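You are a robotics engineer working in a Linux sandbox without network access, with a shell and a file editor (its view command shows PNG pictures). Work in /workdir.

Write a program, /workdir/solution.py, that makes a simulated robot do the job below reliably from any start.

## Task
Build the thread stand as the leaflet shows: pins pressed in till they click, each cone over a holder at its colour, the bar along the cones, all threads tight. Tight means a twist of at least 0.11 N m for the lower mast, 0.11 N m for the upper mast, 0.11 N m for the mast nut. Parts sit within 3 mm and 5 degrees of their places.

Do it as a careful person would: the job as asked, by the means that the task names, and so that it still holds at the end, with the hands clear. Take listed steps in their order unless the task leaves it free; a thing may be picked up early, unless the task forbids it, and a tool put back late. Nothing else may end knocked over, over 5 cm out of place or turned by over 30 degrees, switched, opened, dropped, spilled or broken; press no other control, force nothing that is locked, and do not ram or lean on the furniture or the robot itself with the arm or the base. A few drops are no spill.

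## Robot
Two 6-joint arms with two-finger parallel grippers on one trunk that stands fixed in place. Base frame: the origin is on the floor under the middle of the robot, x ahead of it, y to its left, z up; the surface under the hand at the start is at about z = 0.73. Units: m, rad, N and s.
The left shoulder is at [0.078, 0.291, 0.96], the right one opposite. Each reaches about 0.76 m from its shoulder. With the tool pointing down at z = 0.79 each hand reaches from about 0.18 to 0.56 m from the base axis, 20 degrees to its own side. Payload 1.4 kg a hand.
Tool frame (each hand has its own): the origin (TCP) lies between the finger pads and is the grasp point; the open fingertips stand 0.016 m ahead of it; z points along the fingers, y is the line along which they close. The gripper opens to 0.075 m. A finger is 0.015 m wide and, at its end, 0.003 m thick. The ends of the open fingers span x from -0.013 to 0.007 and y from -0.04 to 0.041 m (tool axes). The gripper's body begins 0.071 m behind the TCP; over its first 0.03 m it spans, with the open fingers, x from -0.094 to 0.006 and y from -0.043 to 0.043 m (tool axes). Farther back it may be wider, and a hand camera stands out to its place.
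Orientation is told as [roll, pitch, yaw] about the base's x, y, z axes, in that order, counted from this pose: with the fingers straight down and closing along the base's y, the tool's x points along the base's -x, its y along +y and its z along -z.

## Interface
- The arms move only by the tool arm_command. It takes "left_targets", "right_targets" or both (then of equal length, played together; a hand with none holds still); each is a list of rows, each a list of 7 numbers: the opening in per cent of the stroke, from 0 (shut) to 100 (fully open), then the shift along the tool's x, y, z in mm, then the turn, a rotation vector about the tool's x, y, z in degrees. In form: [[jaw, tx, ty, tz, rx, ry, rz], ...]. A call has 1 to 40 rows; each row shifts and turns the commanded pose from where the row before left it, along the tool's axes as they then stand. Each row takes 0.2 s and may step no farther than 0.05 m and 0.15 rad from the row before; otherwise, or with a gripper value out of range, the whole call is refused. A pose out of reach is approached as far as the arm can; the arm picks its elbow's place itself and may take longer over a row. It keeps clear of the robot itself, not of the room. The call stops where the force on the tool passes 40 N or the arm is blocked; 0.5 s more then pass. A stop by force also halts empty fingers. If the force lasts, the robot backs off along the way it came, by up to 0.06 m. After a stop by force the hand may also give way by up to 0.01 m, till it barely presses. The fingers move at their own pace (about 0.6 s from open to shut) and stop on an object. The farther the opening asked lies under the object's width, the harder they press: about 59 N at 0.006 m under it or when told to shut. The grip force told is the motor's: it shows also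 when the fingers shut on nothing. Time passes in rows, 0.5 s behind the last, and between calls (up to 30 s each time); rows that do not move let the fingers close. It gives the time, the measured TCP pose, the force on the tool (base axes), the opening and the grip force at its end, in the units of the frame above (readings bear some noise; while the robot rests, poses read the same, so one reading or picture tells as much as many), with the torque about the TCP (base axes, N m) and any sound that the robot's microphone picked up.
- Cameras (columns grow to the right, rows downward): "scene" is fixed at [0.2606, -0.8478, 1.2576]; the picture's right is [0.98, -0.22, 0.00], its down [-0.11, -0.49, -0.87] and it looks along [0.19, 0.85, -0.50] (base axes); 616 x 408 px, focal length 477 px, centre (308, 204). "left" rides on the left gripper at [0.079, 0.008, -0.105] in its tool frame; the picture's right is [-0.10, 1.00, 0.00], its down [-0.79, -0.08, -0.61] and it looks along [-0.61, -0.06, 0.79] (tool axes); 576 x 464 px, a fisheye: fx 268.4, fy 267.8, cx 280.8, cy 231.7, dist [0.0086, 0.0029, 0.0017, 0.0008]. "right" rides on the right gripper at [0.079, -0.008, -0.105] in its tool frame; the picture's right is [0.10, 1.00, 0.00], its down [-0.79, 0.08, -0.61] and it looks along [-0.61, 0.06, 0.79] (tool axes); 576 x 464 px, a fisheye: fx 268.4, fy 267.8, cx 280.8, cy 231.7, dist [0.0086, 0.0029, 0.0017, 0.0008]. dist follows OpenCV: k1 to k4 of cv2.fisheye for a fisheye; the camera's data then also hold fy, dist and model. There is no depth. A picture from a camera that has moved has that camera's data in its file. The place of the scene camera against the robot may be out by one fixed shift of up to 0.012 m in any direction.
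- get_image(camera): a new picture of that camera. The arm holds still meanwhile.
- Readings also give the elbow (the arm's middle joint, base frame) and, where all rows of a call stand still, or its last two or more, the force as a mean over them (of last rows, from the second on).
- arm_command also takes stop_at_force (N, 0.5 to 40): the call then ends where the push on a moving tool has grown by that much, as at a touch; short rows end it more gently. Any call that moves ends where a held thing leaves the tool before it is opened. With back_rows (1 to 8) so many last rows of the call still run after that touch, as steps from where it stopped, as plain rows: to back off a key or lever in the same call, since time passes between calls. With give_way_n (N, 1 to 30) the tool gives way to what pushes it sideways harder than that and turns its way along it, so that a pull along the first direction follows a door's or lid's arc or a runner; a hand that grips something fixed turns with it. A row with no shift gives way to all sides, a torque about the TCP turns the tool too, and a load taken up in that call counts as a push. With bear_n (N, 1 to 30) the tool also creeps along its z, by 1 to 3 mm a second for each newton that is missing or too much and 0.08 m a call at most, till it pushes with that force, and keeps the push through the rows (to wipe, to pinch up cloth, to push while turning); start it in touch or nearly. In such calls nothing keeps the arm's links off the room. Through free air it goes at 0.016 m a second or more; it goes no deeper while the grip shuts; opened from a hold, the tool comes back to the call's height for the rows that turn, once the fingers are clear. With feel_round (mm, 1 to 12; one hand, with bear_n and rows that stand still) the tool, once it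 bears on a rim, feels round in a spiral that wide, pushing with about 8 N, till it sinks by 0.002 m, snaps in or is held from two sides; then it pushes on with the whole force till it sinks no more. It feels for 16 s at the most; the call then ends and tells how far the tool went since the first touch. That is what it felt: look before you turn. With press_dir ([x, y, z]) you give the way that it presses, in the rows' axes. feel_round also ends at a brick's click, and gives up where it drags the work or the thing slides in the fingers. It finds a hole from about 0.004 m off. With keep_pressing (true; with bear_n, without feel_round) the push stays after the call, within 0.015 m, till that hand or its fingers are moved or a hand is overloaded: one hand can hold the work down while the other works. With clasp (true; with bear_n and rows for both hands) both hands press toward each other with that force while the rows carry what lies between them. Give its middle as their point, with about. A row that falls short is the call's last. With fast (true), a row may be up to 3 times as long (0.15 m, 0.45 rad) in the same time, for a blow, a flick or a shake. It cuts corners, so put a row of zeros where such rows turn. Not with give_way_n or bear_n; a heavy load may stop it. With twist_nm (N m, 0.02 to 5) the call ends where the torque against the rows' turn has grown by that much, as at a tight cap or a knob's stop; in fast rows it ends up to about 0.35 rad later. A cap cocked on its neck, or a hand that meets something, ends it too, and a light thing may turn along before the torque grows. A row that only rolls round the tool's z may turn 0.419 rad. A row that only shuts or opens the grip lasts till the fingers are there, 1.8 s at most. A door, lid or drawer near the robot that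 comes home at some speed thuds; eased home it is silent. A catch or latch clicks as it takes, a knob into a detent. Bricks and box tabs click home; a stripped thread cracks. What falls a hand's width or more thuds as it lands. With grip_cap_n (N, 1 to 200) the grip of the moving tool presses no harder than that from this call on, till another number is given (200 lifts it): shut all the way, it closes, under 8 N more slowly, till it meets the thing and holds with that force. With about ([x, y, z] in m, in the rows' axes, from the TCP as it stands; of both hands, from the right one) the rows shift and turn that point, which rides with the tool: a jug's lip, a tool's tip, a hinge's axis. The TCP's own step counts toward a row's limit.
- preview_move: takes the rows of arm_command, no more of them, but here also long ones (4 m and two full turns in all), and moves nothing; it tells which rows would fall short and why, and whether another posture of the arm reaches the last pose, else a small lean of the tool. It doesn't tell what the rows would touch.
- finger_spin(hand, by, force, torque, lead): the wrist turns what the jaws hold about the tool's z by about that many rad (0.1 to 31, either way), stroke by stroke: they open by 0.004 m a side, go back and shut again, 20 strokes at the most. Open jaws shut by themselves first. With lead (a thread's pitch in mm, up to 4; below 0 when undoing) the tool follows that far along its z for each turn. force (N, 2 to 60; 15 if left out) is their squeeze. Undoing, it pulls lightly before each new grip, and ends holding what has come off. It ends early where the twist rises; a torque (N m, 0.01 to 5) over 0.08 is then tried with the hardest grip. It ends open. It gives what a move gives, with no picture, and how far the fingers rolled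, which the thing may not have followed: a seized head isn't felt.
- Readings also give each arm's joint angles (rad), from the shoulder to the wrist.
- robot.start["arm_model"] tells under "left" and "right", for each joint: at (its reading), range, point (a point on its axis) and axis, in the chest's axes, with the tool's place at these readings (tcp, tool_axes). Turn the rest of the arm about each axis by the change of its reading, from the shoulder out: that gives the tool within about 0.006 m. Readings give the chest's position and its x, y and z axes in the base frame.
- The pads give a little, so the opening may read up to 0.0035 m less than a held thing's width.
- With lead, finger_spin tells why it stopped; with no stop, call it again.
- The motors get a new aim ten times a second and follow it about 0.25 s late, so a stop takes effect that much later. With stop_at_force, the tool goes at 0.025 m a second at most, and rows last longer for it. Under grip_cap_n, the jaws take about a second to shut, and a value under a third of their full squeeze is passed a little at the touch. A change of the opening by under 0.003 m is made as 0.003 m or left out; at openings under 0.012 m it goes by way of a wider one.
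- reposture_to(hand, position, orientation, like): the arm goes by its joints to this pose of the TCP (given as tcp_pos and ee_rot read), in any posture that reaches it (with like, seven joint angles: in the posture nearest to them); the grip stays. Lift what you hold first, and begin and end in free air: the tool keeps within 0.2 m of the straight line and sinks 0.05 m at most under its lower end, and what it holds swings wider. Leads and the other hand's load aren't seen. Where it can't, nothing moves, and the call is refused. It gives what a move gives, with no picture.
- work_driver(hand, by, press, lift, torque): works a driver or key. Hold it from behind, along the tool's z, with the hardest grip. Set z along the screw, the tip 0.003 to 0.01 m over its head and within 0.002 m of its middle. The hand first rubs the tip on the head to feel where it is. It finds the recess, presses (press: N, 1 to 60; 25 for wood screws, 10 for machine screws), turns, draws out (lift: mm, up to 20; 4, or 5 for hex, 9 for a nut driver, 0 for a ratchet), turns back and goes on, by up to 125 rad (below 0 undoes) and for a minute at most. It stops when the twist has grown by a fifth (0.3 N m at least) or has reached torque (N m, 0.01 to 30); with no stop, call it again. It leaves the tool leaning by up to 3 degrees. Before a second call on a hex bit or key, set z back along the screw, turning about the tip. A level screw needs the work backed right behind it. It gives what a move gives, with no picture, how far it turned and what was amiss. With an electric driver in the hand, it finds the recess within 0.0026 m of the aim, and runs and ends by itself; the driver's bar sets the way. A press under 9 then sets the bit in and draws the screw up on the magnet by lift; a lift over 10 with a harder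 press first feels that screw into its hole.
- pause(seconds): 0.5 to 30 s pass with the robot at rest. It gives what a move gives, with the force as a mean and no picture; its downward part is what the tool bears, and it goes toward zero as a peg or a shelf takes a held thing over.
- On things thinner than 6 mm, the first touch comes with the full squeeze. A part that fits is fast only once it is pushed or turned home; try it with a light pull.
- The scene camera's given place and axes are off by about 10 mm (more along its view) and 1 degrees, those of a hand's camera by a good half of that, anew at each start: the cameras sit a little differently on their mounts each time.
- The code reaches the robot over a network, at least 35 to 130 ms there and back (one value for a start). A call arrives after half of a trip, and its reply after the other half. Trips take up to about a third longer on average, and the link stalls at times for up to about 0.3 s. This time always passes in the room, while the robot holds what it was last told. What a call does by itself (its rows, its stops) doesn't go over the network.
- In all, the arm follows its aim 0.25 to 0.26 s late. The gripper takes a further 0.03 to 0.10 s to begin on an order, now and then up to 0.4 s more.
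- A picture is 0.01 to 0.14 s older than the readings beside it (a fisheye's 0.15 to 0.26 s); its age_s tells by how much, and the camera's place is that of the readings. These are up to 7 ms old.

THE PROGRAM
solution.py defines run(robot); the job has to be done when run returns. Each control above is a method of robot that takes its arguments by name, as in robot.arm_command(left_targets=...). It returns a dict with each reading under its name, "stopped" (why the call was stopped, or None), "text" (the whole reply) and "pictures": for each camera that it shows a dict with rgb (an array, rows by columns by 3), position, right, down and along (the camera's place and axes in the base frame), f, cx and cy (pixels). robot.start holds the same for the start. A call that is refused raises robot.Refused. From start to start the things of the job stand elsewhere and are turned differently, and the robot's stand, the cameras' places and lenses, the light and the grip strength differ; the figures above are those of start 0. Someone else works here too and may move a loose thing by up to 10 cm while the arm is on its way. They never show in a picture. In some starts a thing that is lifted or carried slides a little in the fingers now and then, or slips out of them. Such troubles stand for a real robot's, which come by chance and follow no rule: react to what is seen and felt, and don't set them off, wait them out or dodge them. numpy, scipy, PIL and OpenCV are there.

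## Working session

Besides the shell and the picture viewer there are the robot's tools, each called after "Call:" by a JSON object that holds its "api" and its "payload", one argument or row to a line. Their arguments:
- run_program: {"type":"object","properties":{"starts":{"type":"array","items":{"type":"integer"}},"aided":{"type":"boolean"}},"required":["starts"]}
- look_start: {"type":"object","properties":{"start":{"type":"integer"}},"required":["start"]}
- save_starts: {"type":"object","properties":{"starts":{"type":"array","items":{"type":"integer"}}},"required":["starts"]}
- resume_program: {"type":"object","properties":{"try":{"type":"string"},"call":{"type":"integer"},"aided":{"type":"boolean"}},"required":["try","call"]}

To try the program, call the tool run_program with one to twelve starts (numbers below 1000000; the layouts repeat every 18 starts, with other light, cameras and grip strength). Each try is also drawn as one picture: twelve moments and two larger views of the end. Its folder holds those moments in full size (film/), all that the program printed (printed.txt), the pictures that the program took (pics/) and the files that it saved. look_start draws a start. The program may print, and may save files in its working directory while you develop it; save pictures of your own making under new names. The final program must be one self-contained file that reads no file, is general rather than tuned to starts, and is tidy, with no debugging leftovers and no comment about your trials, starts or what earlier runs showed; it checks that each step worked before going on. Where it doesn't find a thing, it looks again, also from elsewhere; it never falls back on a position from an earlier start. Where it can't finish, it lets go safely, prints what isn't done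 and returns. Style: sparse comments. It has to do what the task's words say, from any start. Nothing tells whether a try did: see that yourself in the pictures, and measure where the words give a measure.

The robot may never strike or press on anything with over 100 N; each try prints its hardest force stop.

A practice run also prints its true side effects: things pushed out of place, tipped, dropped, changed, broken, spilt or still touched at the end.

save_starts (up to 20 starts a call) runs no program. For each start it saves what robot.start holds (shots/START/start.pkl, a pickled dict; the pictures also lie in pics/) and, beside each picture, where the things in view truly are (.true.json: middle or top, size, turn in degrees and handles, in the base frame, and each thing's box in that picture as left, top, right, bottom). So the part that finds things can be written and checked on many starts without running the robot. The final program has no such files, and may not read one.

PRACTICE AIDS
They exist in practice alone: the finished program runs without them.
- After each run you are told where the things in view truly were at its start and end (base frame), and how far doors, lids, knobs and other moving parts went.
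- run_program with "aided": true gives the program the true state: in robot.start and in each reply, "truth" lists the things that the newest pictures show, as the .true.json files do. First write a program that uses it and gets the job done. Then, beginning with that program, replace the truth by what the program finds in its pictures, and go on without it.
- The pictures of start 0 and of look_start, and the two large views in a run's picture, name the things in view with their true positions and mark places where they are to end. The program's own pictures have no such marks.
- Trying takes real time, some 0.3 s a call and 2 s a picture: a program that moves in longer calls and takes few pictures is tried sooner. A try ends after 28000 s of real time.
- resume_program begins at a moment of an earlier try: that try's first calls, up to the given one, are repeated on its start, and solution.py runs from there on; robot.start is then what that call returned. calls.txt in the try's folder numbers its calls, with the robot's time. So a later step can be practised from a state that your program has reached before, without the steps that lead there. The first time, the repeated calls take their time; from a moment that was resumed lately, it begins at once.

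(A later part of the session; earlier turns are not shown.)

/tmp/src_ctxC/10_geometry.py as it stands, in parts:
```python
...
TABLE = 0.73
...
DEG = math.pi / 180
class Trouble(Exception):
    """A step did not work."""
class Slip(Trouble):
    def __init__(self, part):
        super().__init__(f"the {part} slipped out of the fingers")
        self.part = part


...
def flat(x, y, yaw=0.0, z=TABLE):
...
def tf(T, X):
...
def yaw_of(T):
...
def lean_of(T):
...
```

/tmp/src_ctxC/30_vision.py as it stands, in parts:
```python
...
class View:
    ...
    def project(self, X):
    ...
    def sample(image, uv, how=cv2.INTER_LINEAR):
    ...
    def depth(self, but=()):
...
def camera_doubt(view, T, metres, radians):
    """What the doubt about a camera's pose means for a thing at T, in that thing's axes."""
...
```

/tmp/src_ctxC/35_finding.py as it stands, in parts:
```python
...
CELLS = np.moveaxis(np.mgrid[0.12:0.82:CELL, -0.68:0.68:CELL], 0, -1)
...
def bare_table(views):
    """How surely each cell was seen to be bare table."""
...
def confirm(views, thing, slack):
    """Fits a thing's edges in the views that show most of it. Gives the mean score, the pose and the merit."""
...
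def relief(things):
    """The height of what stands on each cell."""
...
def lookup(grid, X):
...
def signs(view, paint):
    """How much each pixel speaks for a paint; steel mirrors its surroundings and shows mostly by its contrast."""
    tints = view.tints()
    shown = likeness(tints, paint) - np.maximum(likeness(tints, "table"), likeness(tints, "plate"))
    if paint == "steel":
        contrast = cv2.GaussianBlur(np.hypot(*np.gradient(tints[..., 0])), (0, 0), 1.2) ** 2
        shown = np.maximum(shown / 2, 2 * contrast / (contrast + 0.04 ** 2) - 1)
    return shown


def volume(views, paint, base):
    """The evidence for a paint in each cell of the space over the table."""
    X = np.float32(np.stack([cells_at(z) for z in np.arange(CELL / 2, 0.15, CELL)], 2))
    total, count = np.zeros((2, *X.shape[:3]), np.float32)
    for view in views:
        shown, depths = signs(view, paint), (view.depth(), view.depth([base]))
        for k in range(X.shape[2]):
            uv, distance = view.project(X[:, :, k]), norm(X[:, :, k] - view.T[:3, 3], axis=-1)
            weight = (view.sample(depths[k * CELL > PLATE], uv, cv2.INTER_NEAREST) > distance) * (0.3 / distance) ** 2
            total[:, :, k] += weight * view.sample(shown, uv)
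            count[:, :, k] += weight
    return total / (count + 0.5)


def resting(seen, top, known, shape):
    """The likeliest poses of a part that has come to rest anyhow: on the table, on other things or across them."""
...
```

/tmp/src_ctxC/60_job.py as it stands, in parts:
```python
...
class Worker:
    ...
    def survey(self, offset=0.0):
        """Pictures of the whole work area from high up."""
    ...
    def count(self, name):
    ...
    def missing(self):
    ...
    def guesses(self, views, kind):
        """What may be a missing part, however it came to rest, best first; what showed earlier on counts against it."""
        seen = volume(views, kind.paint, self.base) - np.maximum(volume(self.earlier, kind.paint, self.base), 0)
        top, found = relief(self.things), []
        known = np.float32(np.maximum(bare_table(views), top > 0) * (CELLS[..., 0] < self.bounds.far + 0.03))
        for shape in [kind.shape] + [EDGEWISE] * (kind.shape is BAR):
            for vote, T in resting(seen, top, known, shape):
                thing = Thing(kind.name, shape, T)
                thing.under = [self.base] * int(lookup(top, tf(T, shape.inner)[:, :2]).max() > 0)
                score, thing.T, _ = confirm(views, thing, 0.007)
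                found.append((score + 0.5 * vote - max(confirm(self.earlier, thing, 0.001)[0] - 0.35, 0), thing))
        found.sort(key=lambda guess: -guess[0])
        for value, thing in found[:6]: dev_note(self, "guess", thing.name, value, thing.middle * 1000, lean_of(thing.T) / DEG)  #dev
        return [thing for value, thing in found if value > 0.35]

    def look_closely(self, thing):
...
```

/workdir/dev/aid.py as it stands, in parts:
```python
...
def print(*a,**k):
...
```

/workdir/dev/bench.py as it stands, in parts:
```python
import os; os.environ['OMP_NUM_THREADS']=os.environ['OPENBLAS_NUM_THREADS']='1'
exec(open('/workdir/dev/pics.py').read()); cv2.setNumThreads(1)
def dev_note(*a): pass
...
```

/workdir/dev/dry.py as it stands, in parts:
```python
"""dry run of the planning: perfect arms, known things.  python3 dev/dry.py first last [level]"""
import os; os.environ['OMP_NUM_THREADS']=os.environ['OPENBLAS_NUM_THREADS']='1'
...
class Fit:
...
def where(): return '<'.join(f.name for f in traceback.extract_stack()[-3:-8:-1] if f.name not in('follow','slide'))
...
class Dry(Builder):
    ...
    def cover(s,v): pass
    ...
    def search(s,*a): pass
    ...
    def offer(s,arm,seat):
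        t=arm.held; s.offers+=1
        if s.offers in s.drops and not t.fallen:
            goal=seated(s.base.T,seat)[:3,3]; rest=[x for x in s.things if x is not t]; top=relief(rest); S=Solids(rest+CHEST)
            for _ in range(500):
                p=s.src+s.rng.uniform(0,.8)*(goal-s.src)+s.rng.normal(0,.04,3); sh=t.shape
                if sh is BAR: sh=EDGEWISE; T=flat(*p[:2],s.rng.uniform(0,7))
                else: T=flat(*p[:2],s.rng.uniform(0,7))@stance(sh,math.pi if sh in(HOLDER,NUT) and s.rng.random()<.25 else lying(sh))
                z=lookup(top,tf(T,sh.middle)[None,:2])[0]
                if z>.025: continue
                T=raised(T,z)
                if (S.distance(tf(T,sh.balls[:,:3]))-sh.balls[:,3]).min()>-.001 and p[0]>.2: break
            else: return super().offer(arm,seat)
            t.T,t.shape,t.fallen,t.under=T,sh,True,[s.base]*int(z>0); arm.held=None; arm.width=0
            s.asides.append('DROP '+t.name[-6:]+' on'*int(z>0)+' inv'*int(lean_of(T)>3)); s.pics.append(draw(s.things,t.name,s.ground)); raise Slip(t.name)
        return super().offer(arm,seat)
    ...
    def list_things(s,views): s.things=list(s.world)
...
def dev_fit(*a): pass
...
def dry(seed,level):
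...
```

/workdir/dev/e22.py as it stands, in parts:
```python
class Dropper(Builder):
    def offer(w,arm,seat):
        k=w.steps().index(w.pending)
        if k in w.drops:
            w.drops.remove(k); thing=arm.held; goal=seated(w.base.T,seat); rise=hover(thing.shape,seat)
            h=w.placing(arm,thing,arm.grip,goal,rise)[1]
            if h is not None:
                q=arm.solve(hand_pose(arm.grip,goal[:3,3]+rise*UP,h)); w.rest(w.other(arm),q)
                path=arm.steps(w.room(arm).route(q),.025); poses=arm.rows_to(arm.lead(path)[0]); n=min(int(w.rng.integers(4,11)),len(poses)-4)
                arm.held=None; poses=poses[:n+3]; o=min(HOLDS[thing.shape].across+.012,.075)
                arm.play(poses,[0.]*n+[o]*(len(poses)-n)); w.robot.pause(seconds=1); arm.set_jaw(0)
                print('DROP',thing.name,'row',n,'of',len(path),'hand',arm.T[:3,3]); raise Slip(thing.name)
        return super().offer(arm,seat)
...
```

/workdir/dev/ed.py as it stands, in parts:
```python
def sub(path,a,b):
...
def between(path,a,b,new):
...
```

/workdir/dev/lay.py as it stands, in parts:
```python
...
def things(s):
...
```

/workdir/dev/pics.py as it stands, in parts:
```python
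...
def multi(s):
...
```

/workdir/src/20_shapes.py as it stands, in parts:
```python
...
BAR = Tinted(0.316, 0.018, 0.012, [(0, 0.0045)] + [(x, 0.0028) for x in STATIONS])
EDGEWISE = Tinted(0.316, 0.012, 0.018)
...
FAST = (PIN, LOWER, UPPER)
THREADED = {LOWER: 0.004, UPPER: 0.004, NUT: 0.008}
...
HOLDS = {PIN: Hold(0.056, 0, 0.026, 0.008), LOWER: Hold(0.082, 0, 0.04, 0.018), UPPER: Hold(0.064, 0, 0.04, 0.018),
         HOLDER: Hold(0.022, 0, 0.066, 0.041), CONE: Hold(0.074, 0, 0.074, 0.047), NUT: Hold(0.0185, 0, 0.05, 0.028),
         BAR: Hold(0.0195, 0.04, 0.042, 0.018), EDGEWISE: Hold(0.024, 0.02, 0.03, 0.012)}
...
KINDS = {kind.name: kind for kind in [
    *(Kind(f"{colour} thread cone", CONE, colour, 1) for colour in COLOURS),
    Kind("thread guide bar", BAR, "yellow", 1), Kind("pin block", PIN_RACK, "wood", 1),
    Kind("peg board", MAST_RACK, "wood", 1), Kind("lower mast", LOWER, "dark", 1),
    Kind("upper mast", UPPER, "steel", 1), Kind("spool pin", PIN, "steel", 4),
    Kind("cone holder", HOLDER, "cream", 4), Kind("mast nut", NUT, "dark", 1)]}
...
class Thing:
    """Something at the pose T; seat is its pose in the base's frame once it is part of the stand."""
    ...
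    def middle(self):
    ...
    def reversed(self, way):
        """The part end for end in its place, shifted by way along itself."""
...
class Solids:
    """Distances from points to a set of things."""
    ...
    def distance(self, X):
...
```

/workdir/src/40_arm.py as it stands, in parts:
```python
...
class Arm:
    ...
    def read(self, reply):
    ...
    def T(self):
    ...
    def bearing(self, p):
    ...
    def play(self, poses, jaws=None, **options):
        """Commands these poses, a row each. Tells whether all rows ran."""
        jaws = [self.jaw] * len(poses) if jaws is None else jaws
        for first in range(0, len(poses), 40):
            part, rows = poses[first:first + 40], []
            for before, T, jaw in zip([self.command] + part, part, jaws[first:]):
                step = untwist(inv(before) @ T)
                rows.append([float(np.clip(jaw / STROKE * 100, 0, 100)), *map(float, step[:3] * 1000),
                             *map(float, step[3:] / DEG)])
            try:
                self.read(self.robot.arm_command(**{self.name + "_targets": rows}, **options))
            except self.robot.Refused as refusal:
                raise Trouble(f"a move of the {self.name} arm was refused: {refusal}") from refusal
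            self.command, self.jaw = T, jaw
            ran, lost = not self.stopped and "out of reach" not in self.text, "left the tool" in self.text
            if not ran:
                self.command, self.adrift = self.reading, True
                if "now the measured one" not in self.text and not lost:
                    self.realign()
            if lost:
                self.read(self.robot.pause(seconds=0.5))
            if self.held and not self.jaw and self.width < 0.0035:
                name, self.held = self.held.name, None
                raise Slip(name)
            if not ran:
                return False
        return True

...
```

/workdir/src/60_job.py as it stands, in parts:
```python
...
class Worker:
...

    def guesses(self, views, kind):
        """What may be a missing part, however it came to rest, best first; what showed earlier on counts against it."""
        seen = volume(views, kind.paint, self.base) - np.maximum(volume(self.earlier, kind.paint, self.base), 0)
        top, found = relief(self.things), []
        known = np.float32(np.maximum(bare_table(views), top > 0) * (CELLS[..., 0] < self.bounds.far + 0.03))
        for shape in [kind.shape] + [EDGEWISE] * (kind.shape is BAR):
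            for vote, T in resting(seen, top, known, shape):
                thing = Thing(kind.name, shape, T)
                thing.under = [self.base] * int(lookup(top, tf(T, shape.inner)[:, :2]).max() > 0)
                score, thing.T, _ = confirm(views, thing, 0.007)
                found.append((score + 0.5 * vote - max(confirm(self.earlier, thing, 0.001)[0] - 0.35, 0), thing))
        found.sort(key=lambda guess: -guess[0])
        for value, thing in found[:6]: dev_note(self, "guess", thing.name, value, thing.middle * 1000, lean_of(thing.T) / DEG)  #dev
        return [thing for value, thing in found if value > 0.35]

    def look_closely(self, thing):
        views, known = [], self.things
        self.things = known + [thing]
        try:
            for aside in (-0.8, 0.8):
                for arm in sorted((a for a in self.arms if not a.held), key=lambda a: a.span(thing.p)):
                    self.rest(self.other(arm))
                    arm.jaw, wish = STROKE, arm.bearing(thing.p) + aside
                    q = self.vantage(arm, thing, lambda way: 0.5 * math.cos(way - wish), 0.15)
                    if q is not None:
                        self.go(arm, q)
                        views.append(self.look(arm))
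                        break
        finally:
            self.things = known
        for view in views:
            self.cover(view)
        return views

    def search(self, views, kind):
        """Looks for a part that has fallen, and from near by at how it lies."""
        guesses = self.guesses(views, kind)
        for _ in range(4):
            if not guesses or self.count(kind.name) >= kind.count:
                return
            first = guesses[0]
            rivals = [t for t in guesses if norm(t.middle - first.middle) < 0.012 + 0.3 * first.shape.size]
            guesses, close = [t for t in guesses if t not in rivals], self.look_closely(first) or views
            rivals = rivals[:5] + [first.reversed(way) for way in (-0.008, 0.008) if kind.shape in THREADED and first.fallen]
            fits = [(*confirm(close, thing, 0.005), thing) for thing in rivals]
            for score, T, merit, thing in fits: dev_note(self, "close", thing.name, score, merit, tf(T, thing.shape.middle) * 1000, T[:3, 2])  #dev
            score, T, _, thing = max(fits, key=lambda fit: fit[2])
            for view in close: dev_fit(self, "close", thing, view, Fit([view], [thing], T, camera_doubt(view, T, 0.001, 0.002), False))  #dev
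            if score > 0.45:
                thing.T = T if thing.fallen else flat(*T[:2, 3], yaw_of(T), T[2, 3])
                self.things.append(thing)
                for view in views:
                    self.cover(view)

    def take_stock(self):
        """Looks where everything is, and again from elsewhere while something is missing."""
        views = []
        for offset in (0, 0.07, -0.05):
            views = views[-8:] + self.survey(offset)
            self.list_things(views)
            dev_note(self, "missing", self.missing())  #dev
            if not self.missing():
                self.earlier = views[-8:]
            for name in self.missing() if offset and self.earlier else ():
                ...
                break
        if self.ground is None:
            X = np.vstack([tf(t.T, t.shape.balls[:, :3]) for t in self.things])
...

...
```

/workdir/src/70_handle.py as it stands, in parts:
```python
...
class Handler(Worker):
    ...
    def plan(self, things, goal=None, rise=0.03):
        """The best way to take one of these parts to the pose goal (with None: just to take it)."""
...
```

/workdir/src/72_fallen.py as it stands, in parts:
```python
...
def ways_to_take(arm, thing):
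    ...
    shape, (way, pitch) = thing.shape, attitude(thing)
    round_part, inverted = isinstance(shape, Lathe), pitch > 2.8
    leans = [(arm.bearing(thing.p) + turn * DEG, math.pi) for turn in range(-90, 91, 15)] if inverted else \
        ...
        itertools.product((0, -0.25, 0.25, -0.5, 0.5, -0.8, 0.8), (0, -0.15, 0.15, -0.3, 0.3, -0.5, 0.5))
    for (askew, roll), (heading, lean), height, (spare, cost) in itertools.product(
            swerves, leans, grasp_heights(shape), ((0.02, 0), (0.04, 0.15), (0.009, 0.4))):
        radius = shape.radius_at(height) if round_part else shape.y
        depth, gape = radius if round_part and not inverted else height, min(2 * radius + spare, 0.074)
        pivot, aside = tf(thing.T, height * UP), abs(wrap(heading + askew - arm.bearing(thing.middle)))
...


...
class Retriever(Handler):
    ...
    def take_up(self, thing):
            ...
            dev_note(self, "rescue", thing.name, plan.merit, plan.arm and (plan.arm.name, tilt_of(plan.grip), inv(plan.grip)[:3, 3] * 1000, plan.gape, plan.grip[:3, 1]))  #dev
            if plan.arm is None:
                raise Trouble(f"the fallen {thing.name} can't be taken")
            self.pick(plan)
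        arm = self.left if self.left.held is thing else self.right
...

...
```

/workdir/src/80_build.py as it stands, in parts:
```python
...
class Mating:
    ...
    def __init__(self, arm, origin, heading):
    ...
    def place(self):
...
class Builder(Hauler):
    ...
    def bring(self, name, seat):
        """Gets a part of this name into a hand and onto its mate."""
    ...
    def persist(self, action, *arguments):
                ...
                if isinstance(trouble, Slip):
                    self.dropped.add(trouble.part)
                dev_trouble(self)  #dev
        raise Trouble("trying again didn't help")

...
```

```bash
cd /workdir; python3 - <<'E'
exec(open('dev/ed.py').read())
f='src/35_finding.py'
sub(f,'''        shown = np.maximum(shown / 2, 2 * contrast / (contrast + 0.04 ** 2) - 1)
''','''        shown = np.maximum(shown / 2, 2 * contrast / (contrast + 0.04 ** 2) - 1)
        shown = (shown + cv2.morphologyEx(shown, cv2.MORPH_CLOSE, cv2.getStructuringElement(cv2.MORPH_ELLIPSE, (11, 11)))) / 2
''')
sub(f,'''        shown, depths = signs(view, paint), (view.depth(), view.depth([base]))
''','''        depths = view.depth(), view.depth([base])
        shown = np.minimum(signs(view, paint), np.where(depths[1] < 9, 0.2 if paint == "steel" else 1, 1)).astype(np.float32)
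''')
f='src/60_job.py'
sub(f,'''        top, found = relief(self.things), []
''','''        top, solids, found = relief(self.things), Solids(self.things), []
''')
sub(f,'''                found.append((score + 0.5''','''                if solids.distance(tf(thing.T, shape.inner)).min() > -0.002:
                    found.append((score + 0.5''')
E
(python3 dev/bench.py a,138,142 steel,dark > /tmp/b1.txt 2>&1 & python3 dev/bench.py 132,141 steel,dark > /tmp/b2.txt 2>&1; wait); cat /tmp/b1.txt /tmp/b2.txt | cut -c1-160
```

```text
a upper mast 18s groups 3 [(0, 0)]
a mast nut 13s groups 2 []
138 lower mast 19s groups 5 [(0, 0)]
138 upper mast 16s groups 9 [(0, 0)]
138 spool pin 16s groups 9 [(90, 0), (90, 1)]
142 lower mast 19s groups 7 [(0, 0)]
142 upper mast 17s groups 11 [(0, 0)]
142 spool pin 16s groups 9 [(69, 'MISS [0.5  0.23 0.75]'), (90, 0)]
132 lower mast 18s groups 4 [(78, 0)]
132 upper mast 19s groups 8 [(0, 0)]
132 spool pin 16s groups 8 [(90, 0), (90, 'MISS [0.45 0.05 0.75]')]
132 mast nut 13s groups 5 []
141 lower mast 17s groups 6 [(76, 0)]
141 upper mast 18s groups 9 [(90, 0)]
141 spool pin 16s groups 10 [(90, 0), (90, 'MISS [0.47 0.1  0.75]')]
```

```bash
cd /workdir; cat > /tmp/t.py <<'E'
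exec(open('/workdir/dev/pics.py').read())
def dev_note(*a): pass
def dev_found(*a): pass
rows=[]
for s,c in ((142,(.5,.23,.75)),(132,(.45,.05,.75)),(141,(.47,.1,.75))):
    w,views,truth=multi(s); w.list_things(views); c=min((t[1] for t in truth if t[0]=='spool pin'),key=lambda p:norm(p-c)); ims=[]
    V=sorted(views,key=lambda v:norm(v.T[:3,3]-c)+ (v.sample(v.depth([w.base]),v.project(c[None]),cv2.INTER_NEAREST)[0]<1))[:3]
    for v in V:
        u,vv=v.project(c).astype(int); u=np.clip(u,60,516); vv=np.clip(vv,60,404); ims.append(cv2.resize(v.rgb[vv-60:vv+60,u-60:u+60,::-1],None,fx=2,fy=2))
        ims.append(cv2.resize(np.uint8(np.clip(signs(v,'steel')*127+127,0,255))[vv-60:vv+60,u-60:u+60,None].repeat(3,2),None,fx=2,fy=2))
    rows.append(np.hstack(ims)); a=volume(views,'steel',w.base); b=volume(w.earlier,'steel',w.base); print(s,c,lookup(a,c[None]),lookup(b,c[None]),w.base.p,yaw_of(w.base.T))
cv2.imwrite('v/m.png',np.vstack(rows))
E
python3 /tmp/t.py
```

```text
142 [0.5  0.23 0.75] [0.67] [0.03] [0.45 0.02 0.73] 1.482622914096984
132 [0.45 0.05 0.75] [0.74] [-0.24] [ 0.44 -0.02  0.73] -1.82893077268227
141 [0.47 0.1  0.75] [0.21] [-0.18] [0.47 0.   0.73] -1.8371830093150456
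```

View /workdir/v/m.png

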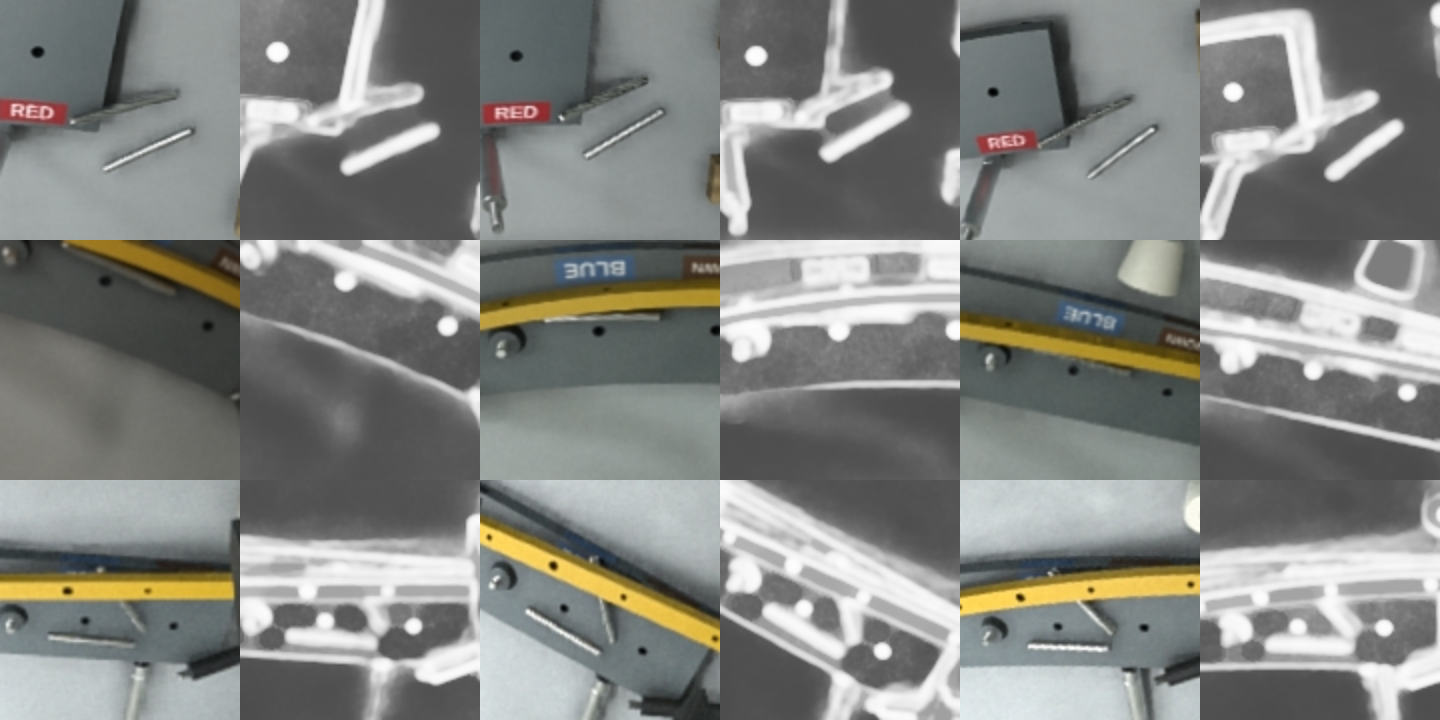

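```bash
cd /workdir; grep "close mast nut [0-9]\|Trouble\|rescue\|sight mast\|missing" runs/040_start134/out.txt | sed 's/.*#\([0-9]*\) missing/#\1 missing/' | cut -c1-150 | sed -n '8,60p'
```

```text
  #448 close mast nut 0.24 -1.88 [ 136.2  -320.32  743.71] [-0.42  0.91  0.  ]
  #448 close mast nut 0.29 -2.70 [ 138.99 -327.4   743.66] [ 0.08 -1.    0.  ]
  #448 close mast nut 0.20 -3.67 [ 135.16 -314.62  743.61] [ 0.38 -0.92 -0.  ]
  #452 close mast nut 0.26 -2.75 [597.68 148.09 740.5 ] [ 0.  0. -1.]
  #452 close mast nut 0.20 -5.35 [592.38 164.15 748.58] [-0. -0.  1.]
  #452 close mast nut 0.32 1.15 [611.81 151.98 732.41] [-0. -0.  1.]
  #456 close mast nut 0.18 -6.78 [183.03  12.78 741.05] [0. 0. 1.]
  #461 close mast nut 0.21 -6.64 [ 508.92 -314.28  840.2 ] [ 0.  0. -1.]
  #461 close mast nut 0.25 -2.68 [ 509.25 -314.43  840.17] [ 0. -0.  1.]
  #461 close mast nut 0.17 -6.85 [ 514.23 -310.67  848.58] [0. 0. 1.]
  #461 close mast nut 0.24 -3.16 [ 504.64 -312.11  832.33] [0. 0. 1.]
#475 missing ['upper mast']
Trouble: the upper mast can't be taken to its place.
#498 missing ['upper mast', 'mast nut']
#516 missing ['upper mast', 'mast nut']
  #524 close mast nut 0.20 -6.80 [ 500.19 -315.69  834.4 ] [ 0.  0. -1.]
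  #524 close mast nut 0.26 -2.18 [ 498.81 -314.81  833.5 ] [-0.67  0.54  0.5 ]
  #524 close mast nut 0.18 -8.40 [ 499.1  -313.77  833.7 ] [ 0.59 -0.63 -0.5 ]
  #524 close mast nut 0.20 -5.52 [ 496.23 -317.3   834.05] [0. 0. 1.]
  #524 close mast nut 0.25 -2.98 [ 506.29 -316.47  842.32] [-0. -0.  1.]
  #524 close mast nut 0.48 3.78 [ 515.26 -314.06  826.47] [-0. -0.  1.]
  #526 sight mast nut [ 2.05  1.34  0.32  0.01 -0.04  0.01] score 0.24 n 25 share 0.45 
Trouble: the mast nut isn't where it was.
#546 missing ['upper mast']
#564 missing ['upper mast', 'mast nut']
  #573 close mast nut 0.28 -1.68 [597.91 148.11 740.33] [-0.  0. -1.]
  #573 close mast nut 0.16 -7.73 [604.06 145.16 749.04] [-0. -0.  1.]
  #573 close mast nut 0.27 -1.59 [607.77 150.89 732.94] [-0. -0.  1.]
  #578 close mast nut 0.22 -4.13 [ 509.42 -315.76  840.22] [ 0. -0.  1.]
  #578 close mast nut 0.21 -6.66 [ 507.8  -315.4   840.79] [ 0. -0. -1.]
  #578 close mast nut 0.28 -1.01 [ 502.85 -314.09  831.58] [-0.55  0.73  0.4 ]
#592 missing ['upper mast']
Trouble: the upper mast can't be taken to its place.
#615 missing ['upper mast', 'mast nut']
#633 missing ['upper mast', 'mast nut']
  #642 close mast nut 0.28 -1.68 [598.16 148.4  740.15] [-0. -0. -1.]
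  #642 close mast nut 0.15 -8.48 [603.97 145.5  748.38] [-0.  0.  1.]
  #642 close mast nut 0.34 2.07 [611.1  152.14 732.24] [-0.  0.  1.]
  #647 close mast nut 0.20 -7.22 [ 500.   -315.43  834.34] [-0. -0. -1.]
  #647 close mast nut 0.21 -5.17 [ 502.51 -312.79  833.93] [ 0. -0.  1.]
  #647 close mast nut 0.21 -5.06 [ 505.26 -315.11  842.18] [-0. -0.  1.]
  #647 close mast nut 0.48 4.15 [ 514.3  -313.21  826.46] [-0. -0.  1.]
  #649 sight mast nut [-1.72 -3.12  0.35 -0.05  0.   -0.03] score 0.19 n 24 share 0.44 
Trouble: the mast nut isn't where it was.
#669 missing ['upper mast']
#687 missing ['upper mast', 'mast nut']
  #695 close mast nut 0.21 -6.47 [ 502.92 -315.86  834.18] [ 0.  0. -1.]
  #695 close mast nut 0.24 -3.35 [ 500.73 -312.56  833.48] [-0.6   0.62  0.5 ]
  #695 close mast nut 0.21 -5.08 [ 501.47 -315.17  834.09] [ 0. -0.  1.]
  #695 close mast nut 0.20 -5.37 [ 506.   -316.32  842.22] [-0. -0.  1.]
  #695 close mast nut 0.51 5.01 [ 514.76 -314.39  826.66] [-0. -0.  1.]
  #697 sight mast nut [ 2.3  -1.53  0.32 -0.01 -0.04 -0.02] score 0.23 n 25 share 0.45 
Trouble: the mast nut isn't where it was.
```

```bash
cd /workdir; python3 - <<'E'
exec(open('dev/ed.py').read())
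f='src/60_job.py'
between(f,"    def guesses(self","    def look_closely",'''    def could_be(self, thing):
        """Whether nothing else is in a part's place."""
        return Solids(self.things).distance(tf(thing.T, thing.shape.inner)).min() > -0.002

    def guesses(self, views, kind):
        """What may be a missing part, however it came to rest, best first; what showed earlier on counts against it."""
        seen = volume(views, kind.paint, self.base) - np.maximum(volume(self.earlier, kind.paint, self.base), 0)
        top, found = relief(self.things), []
        known = np.float32(np.maximum(bare_table(views), top > 0) * (CELLS[..., 0] < self.bounds.far + 0.03))
        for shape in [kind.shape] + [EDGEWISE] * (kind.shape is BAR):
            for vote, T in resting(seen, top, known, shape):
                thing = Thing(kind.name, shape, T)
                thing.under = [self.base] * int(lookup(top, tf(T, shape.inner)[:, :2]).max() > 0)
                score, thing.T, _ = confirm(views, thing, 0.007)
                if self.could_be(thing) and (shape in (BAR, EDGEWISE) or thing.middle[2] < TABLE + 0.05 + shape.size):
                    found.append((score + 0.5 * vote - max(confirm(self.earlier, thing, 0.001)[0] - 0.35, 0), thing))
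        found.sort(key=lambda guess: -guess[0])
        for value, thing in found[:6]: dev_note(self, "guess", thing.name, value, thing.middle * 1000, lean_of(thing.T) / DEG)  #dev
        return [thing for value, thing in found if value > 0.35]

''')
between(f,"    def search(self","        if self.ground is None:",'''    def search(self, views, kind, guesses):
        """Looks from near by whether a missing part is where it is guessed to be, and how it lies."""
        for _ in range(5):
            guesses = [t for t in guesses if t.name == kind.name and self.could_be(t)]
            if not guesses or self.count(kind.name) >= kind.count:
                return
            first = guesses[0]
            rivals = [t for t in guesses if norm(t.middle - first.middle) < 0.012 + 0.3 * first.shape.size]
            guesses, close = [t for t in guesses if t not in rivals], self.look_closely(first) or views
            lying = kind.shape in THREADED and abs(first.T[2, 2]) < 0.7
            rivals = rivals[:5] + [first.reversed(way) for way in (-0.008, 0.008) if lying]
            fits = [(*confirm(close, thing, 0.005), thing) for thing in rivals]
            for score, T, merit, thing in fits: dev_note(self, "close", thing.name, score, merit, tf(T, thing.shape.middle) * 1000, T[:3, 2])  #dev
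            score, T, _, thing = max(fits, key=lambda fit: fit[2])
            for view in close: dev_fit(self, "close", thing, view, Fit([view], [thing], T, camera_doubt(view, T, 0.001, 0.002), False))  #dev
            thing.T = T if thing.fallen else flat(*T[:2, 3], yaw_of(T), T[2, 3])
            if score > 0.47 and self.could_be(thing):
                self.things.append(thing)
                for view in views:
                    self.cover(view)

    def take_stock(self):
        """Looks where everything is, and again from elsewhere while something is missing."""
        views, former = [], [t for t in self.things if t.shape in HOLDS and t.seat is None]
        for offset in (0, 0.07, -0.05):
            views = views[-8:] + self.survey(offset)
            self.list_things(views)
            dev_note(self, "missing", self.missing())  #dev
            if not self.missing():
                self.earlier = views[-8:]
            for kind in [KINDS[name] for name in sorted(self.missing(), key=lambda name: name not in self.dropped)]:
                self.search(views, kind, former)
                if offset and kind.shape in HOLDS and kind.name in self.missing():
                    self.search(views, kind, self.guesses(views, kind))
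            former = [t for t in self.things if t.shape in HOLDS and t.seat is None]
            if not self.missing():
                break
''')
sub('src/10_geometry.py','''        super().__init__(f"the {part} slipped out of the fingers")''','''        super().__init__(f"the {part.name} slipped out of the fingers")''')
sub('src/40_arm.py','''                name, self.held = self.held.name, None
                raise Slip(name)''','''                part, self.held = self.held, None
                raise Slip(part)''')
sub('src/80_build.py',"                    self.dropped.add(trouble.part)\n","                    self.dropped.add(trouble.part.name)\n                    self.things.remove(trouble.part)\n")
sub('dev/dry.py',"raise Slip(t.name)","raise Slip(t)")
sub('dev/e22.py',"raise Slip(thing.name)","raise Slip(thing)")
f='src/72_fallen.py'
between(f,"    round_part, inverted =","    for (askew, roll)",'''    round_part = isinstance(shape, Lathe)
    on_end = round_part and abs(thing.T[2, 2]) > 0.95
    leans = [(arm.bearing(thing.p) + turn * DEG, pitch) for turn in range(-90, 91, 15)] if on_end else \\
        [(way, pitch), (way + math.pi, -pitch)]
    swerves = [(0, 0)] if on_end or not round_part else \\
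        itertools.product((0, -0.25, 0.25, -0.5, 0.5, -0.8, 0.8), (0, -0.15, 0.15, -0.3, 0.3, -0.5, 0.5))
''')
sub(f,"radius if round_part and not inverted else height","radius if round_part and not on_end else height")
f='src/80_build.py'
sub(f,'''        if plan.arm is None:
            raise Trouble(f"the {name} can't be taken to its place")
''','''        if plan.arm is None and parts[0].shape in FAST and not begun:
            parts[0].fallen = True
            return self.bring(name, seat)
        if plan.arm is None:
            raise Trouble(f"the {name} can't be taken to its place")
''')
E
grep -n "earlier" src/*.py | cut -c1-140; time dev/fall2.sh 0 18 2,4,5,7 0 | cut -c1-130
```

```text
src/60_job.py:19:        self.attempt, self.site, self.emptied, self.dropped, self.earlier = 0, None, set(), set(), []
src/60_job.py:282:        """What may be a missing part, however it came to rest, best first; what showed earlier on counts against it."""
src/60_job.py:283:        seen = volume(views, kind.paint, self.base) - np.maximum(volume(self.earlier, kind.paint, self.base), 0)
src/60_job.py:292:                    found.append((score + 0.5 * vote - max(confirm(self.earlier, thing, 0.001)[0] - 0.35, 0), thing))
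src/60_job.py:345:                self.earlier = views[-8:]
src/70_handle.py:297:        earlier = list(SEATS)[:list(SEATS).index(part.shape)]
src/70_handle.py:298:        things = [t for t in self.things if t not in (self.base, thing) and t.shape not in earlier]
src/70_handle.py:299:        things += [Thing("part", shape, seated(site, s), np.eye(4)) for shape in earlier for s in SEATS[shape]]
stage 2 ok 9/9 lays 1.1 time 2
stage 4 ok 9/9 lays 1.0 time 4
stage 5 ok 9/9 lays 1.1 time 5
stage 7 ok 9/9 lays 0.8 time 7
9 7 0 FAIL 38s [DROP holder on inv] 
      s7: the right hand has no free way @go<visit<grasp<grasp
14 5 0 FAIL 2s [DROP r mast] 
      s5: the fallen upper mast cant be taken @take_up<bring<mount<persist
stage 2 ok 9/9 lays 1.0 time 2
stage 4 ok 9/9 lays 1.0 time 4
stage 5 ok 8/9 lays 1.0 time 5
stage 7 ok 8/9 lays 0.3 time 11
real	4m24.127s
user	8m7.927s
sys	0m1.431s
```

```bash
cd /workdir && wc -l src/*.py dev/*.py && ls runs | tail -20
```

```text
   170 src/10_geometry.py
   274 src/20_shapes.py
   227 src/30_vision.py
   181 src/35_finding.py
   299 src/40_arm.py
    95 src/50_plan.py
   368 src/60_job.py
   327 src/70_handle.py
   203 src/72_fallen.py
   140 src/75_haul.py
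   305 src/80_build.py
   141 dev/aid.py
    22 dev/bench.py
     6 dev/build.py
   154 dev/dry.py
    23 dev/e1.py
    13 dev/e10.py
    36 dev/e11.py
     3 dev/e12.py
    13 dev/e13.py
    19 dev/e14.py
     4 dev/e15.py
    32 dev/e16.py
     1 dev/e17.py
     4 dev/e18.py
    14 dev/e19.py
    19 dev/e2.py
    24 dev/e20.py
    25 dev/e21.py
    18 dev/e22.py
    53 dev/e3.py
    17 dev/e4.py
    28 dev/e5.py
    11 dev/e6.py
    19 dev/e7.py
    28 dev/e8.py
    21 dev/e9.py
     4 dev/ed.py
    21 dev/exp1.py
    28 dev/exp2.py
    24 dev/exp3.py
    27 dev/fall.py
    28 dev/held.py
    46 dev/kin.py
    47 dev/kin2.py
    34 dev/lay.py
    55 dev/lib0.py
    13 dev/mont.py
    15 dev/off.py
    27 dev/pics.py
    19 dev/rep.py
    12 dev/res.py
    12 dev/show.py
    31 dev/stray.py
     8 dev/t1.py
    12 dev/t10.py
    41 dev/t11.py
    17 dev/t12.py
    14 dev/t13.py
    14 dev/t14.py
    14 dev/t15.py
     9 dev/t16.py
    12 dev/t17.py
    14 dev/t18.py
    17 dev/t19.py
    42 dev/t2.py
    17 dev/t20.py
    14 dev/t21.py
    27 dev/t22.py
    30 dev/t23.py
    10 dev/t24.py
    20 dev/t25.py
     9 dev/t26.py
     8 dev/t27.py
    36 dev/t3.py
    16 dev/t30.py
    24 dev/t31.py
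    17 dev/t32.py
    12 dev/t33.py
    28 dev/t34.py
     8 dev/t35.py
     7 dev/t36.py
    14 dev/t37.py
    16 dev/t38.py
    13 dev/t39.py
    25 dev/t4.py
    42 dev/t5.py
    13 dev/t6.py
    18 dev/t7.py
    30 dev/t8.py
    30 dev/t9.py
   100 dev/vis.py
  4578 total
033_start104
033_start5
034_start108
034_start109
035_start109
036_start115
036_start125
037_start126
037_start127
037_start128
037_start129
037_start130
037_start131
038_start132
038_start138
038_start141
038_start142
039_start134
039_start143
040_start134
```

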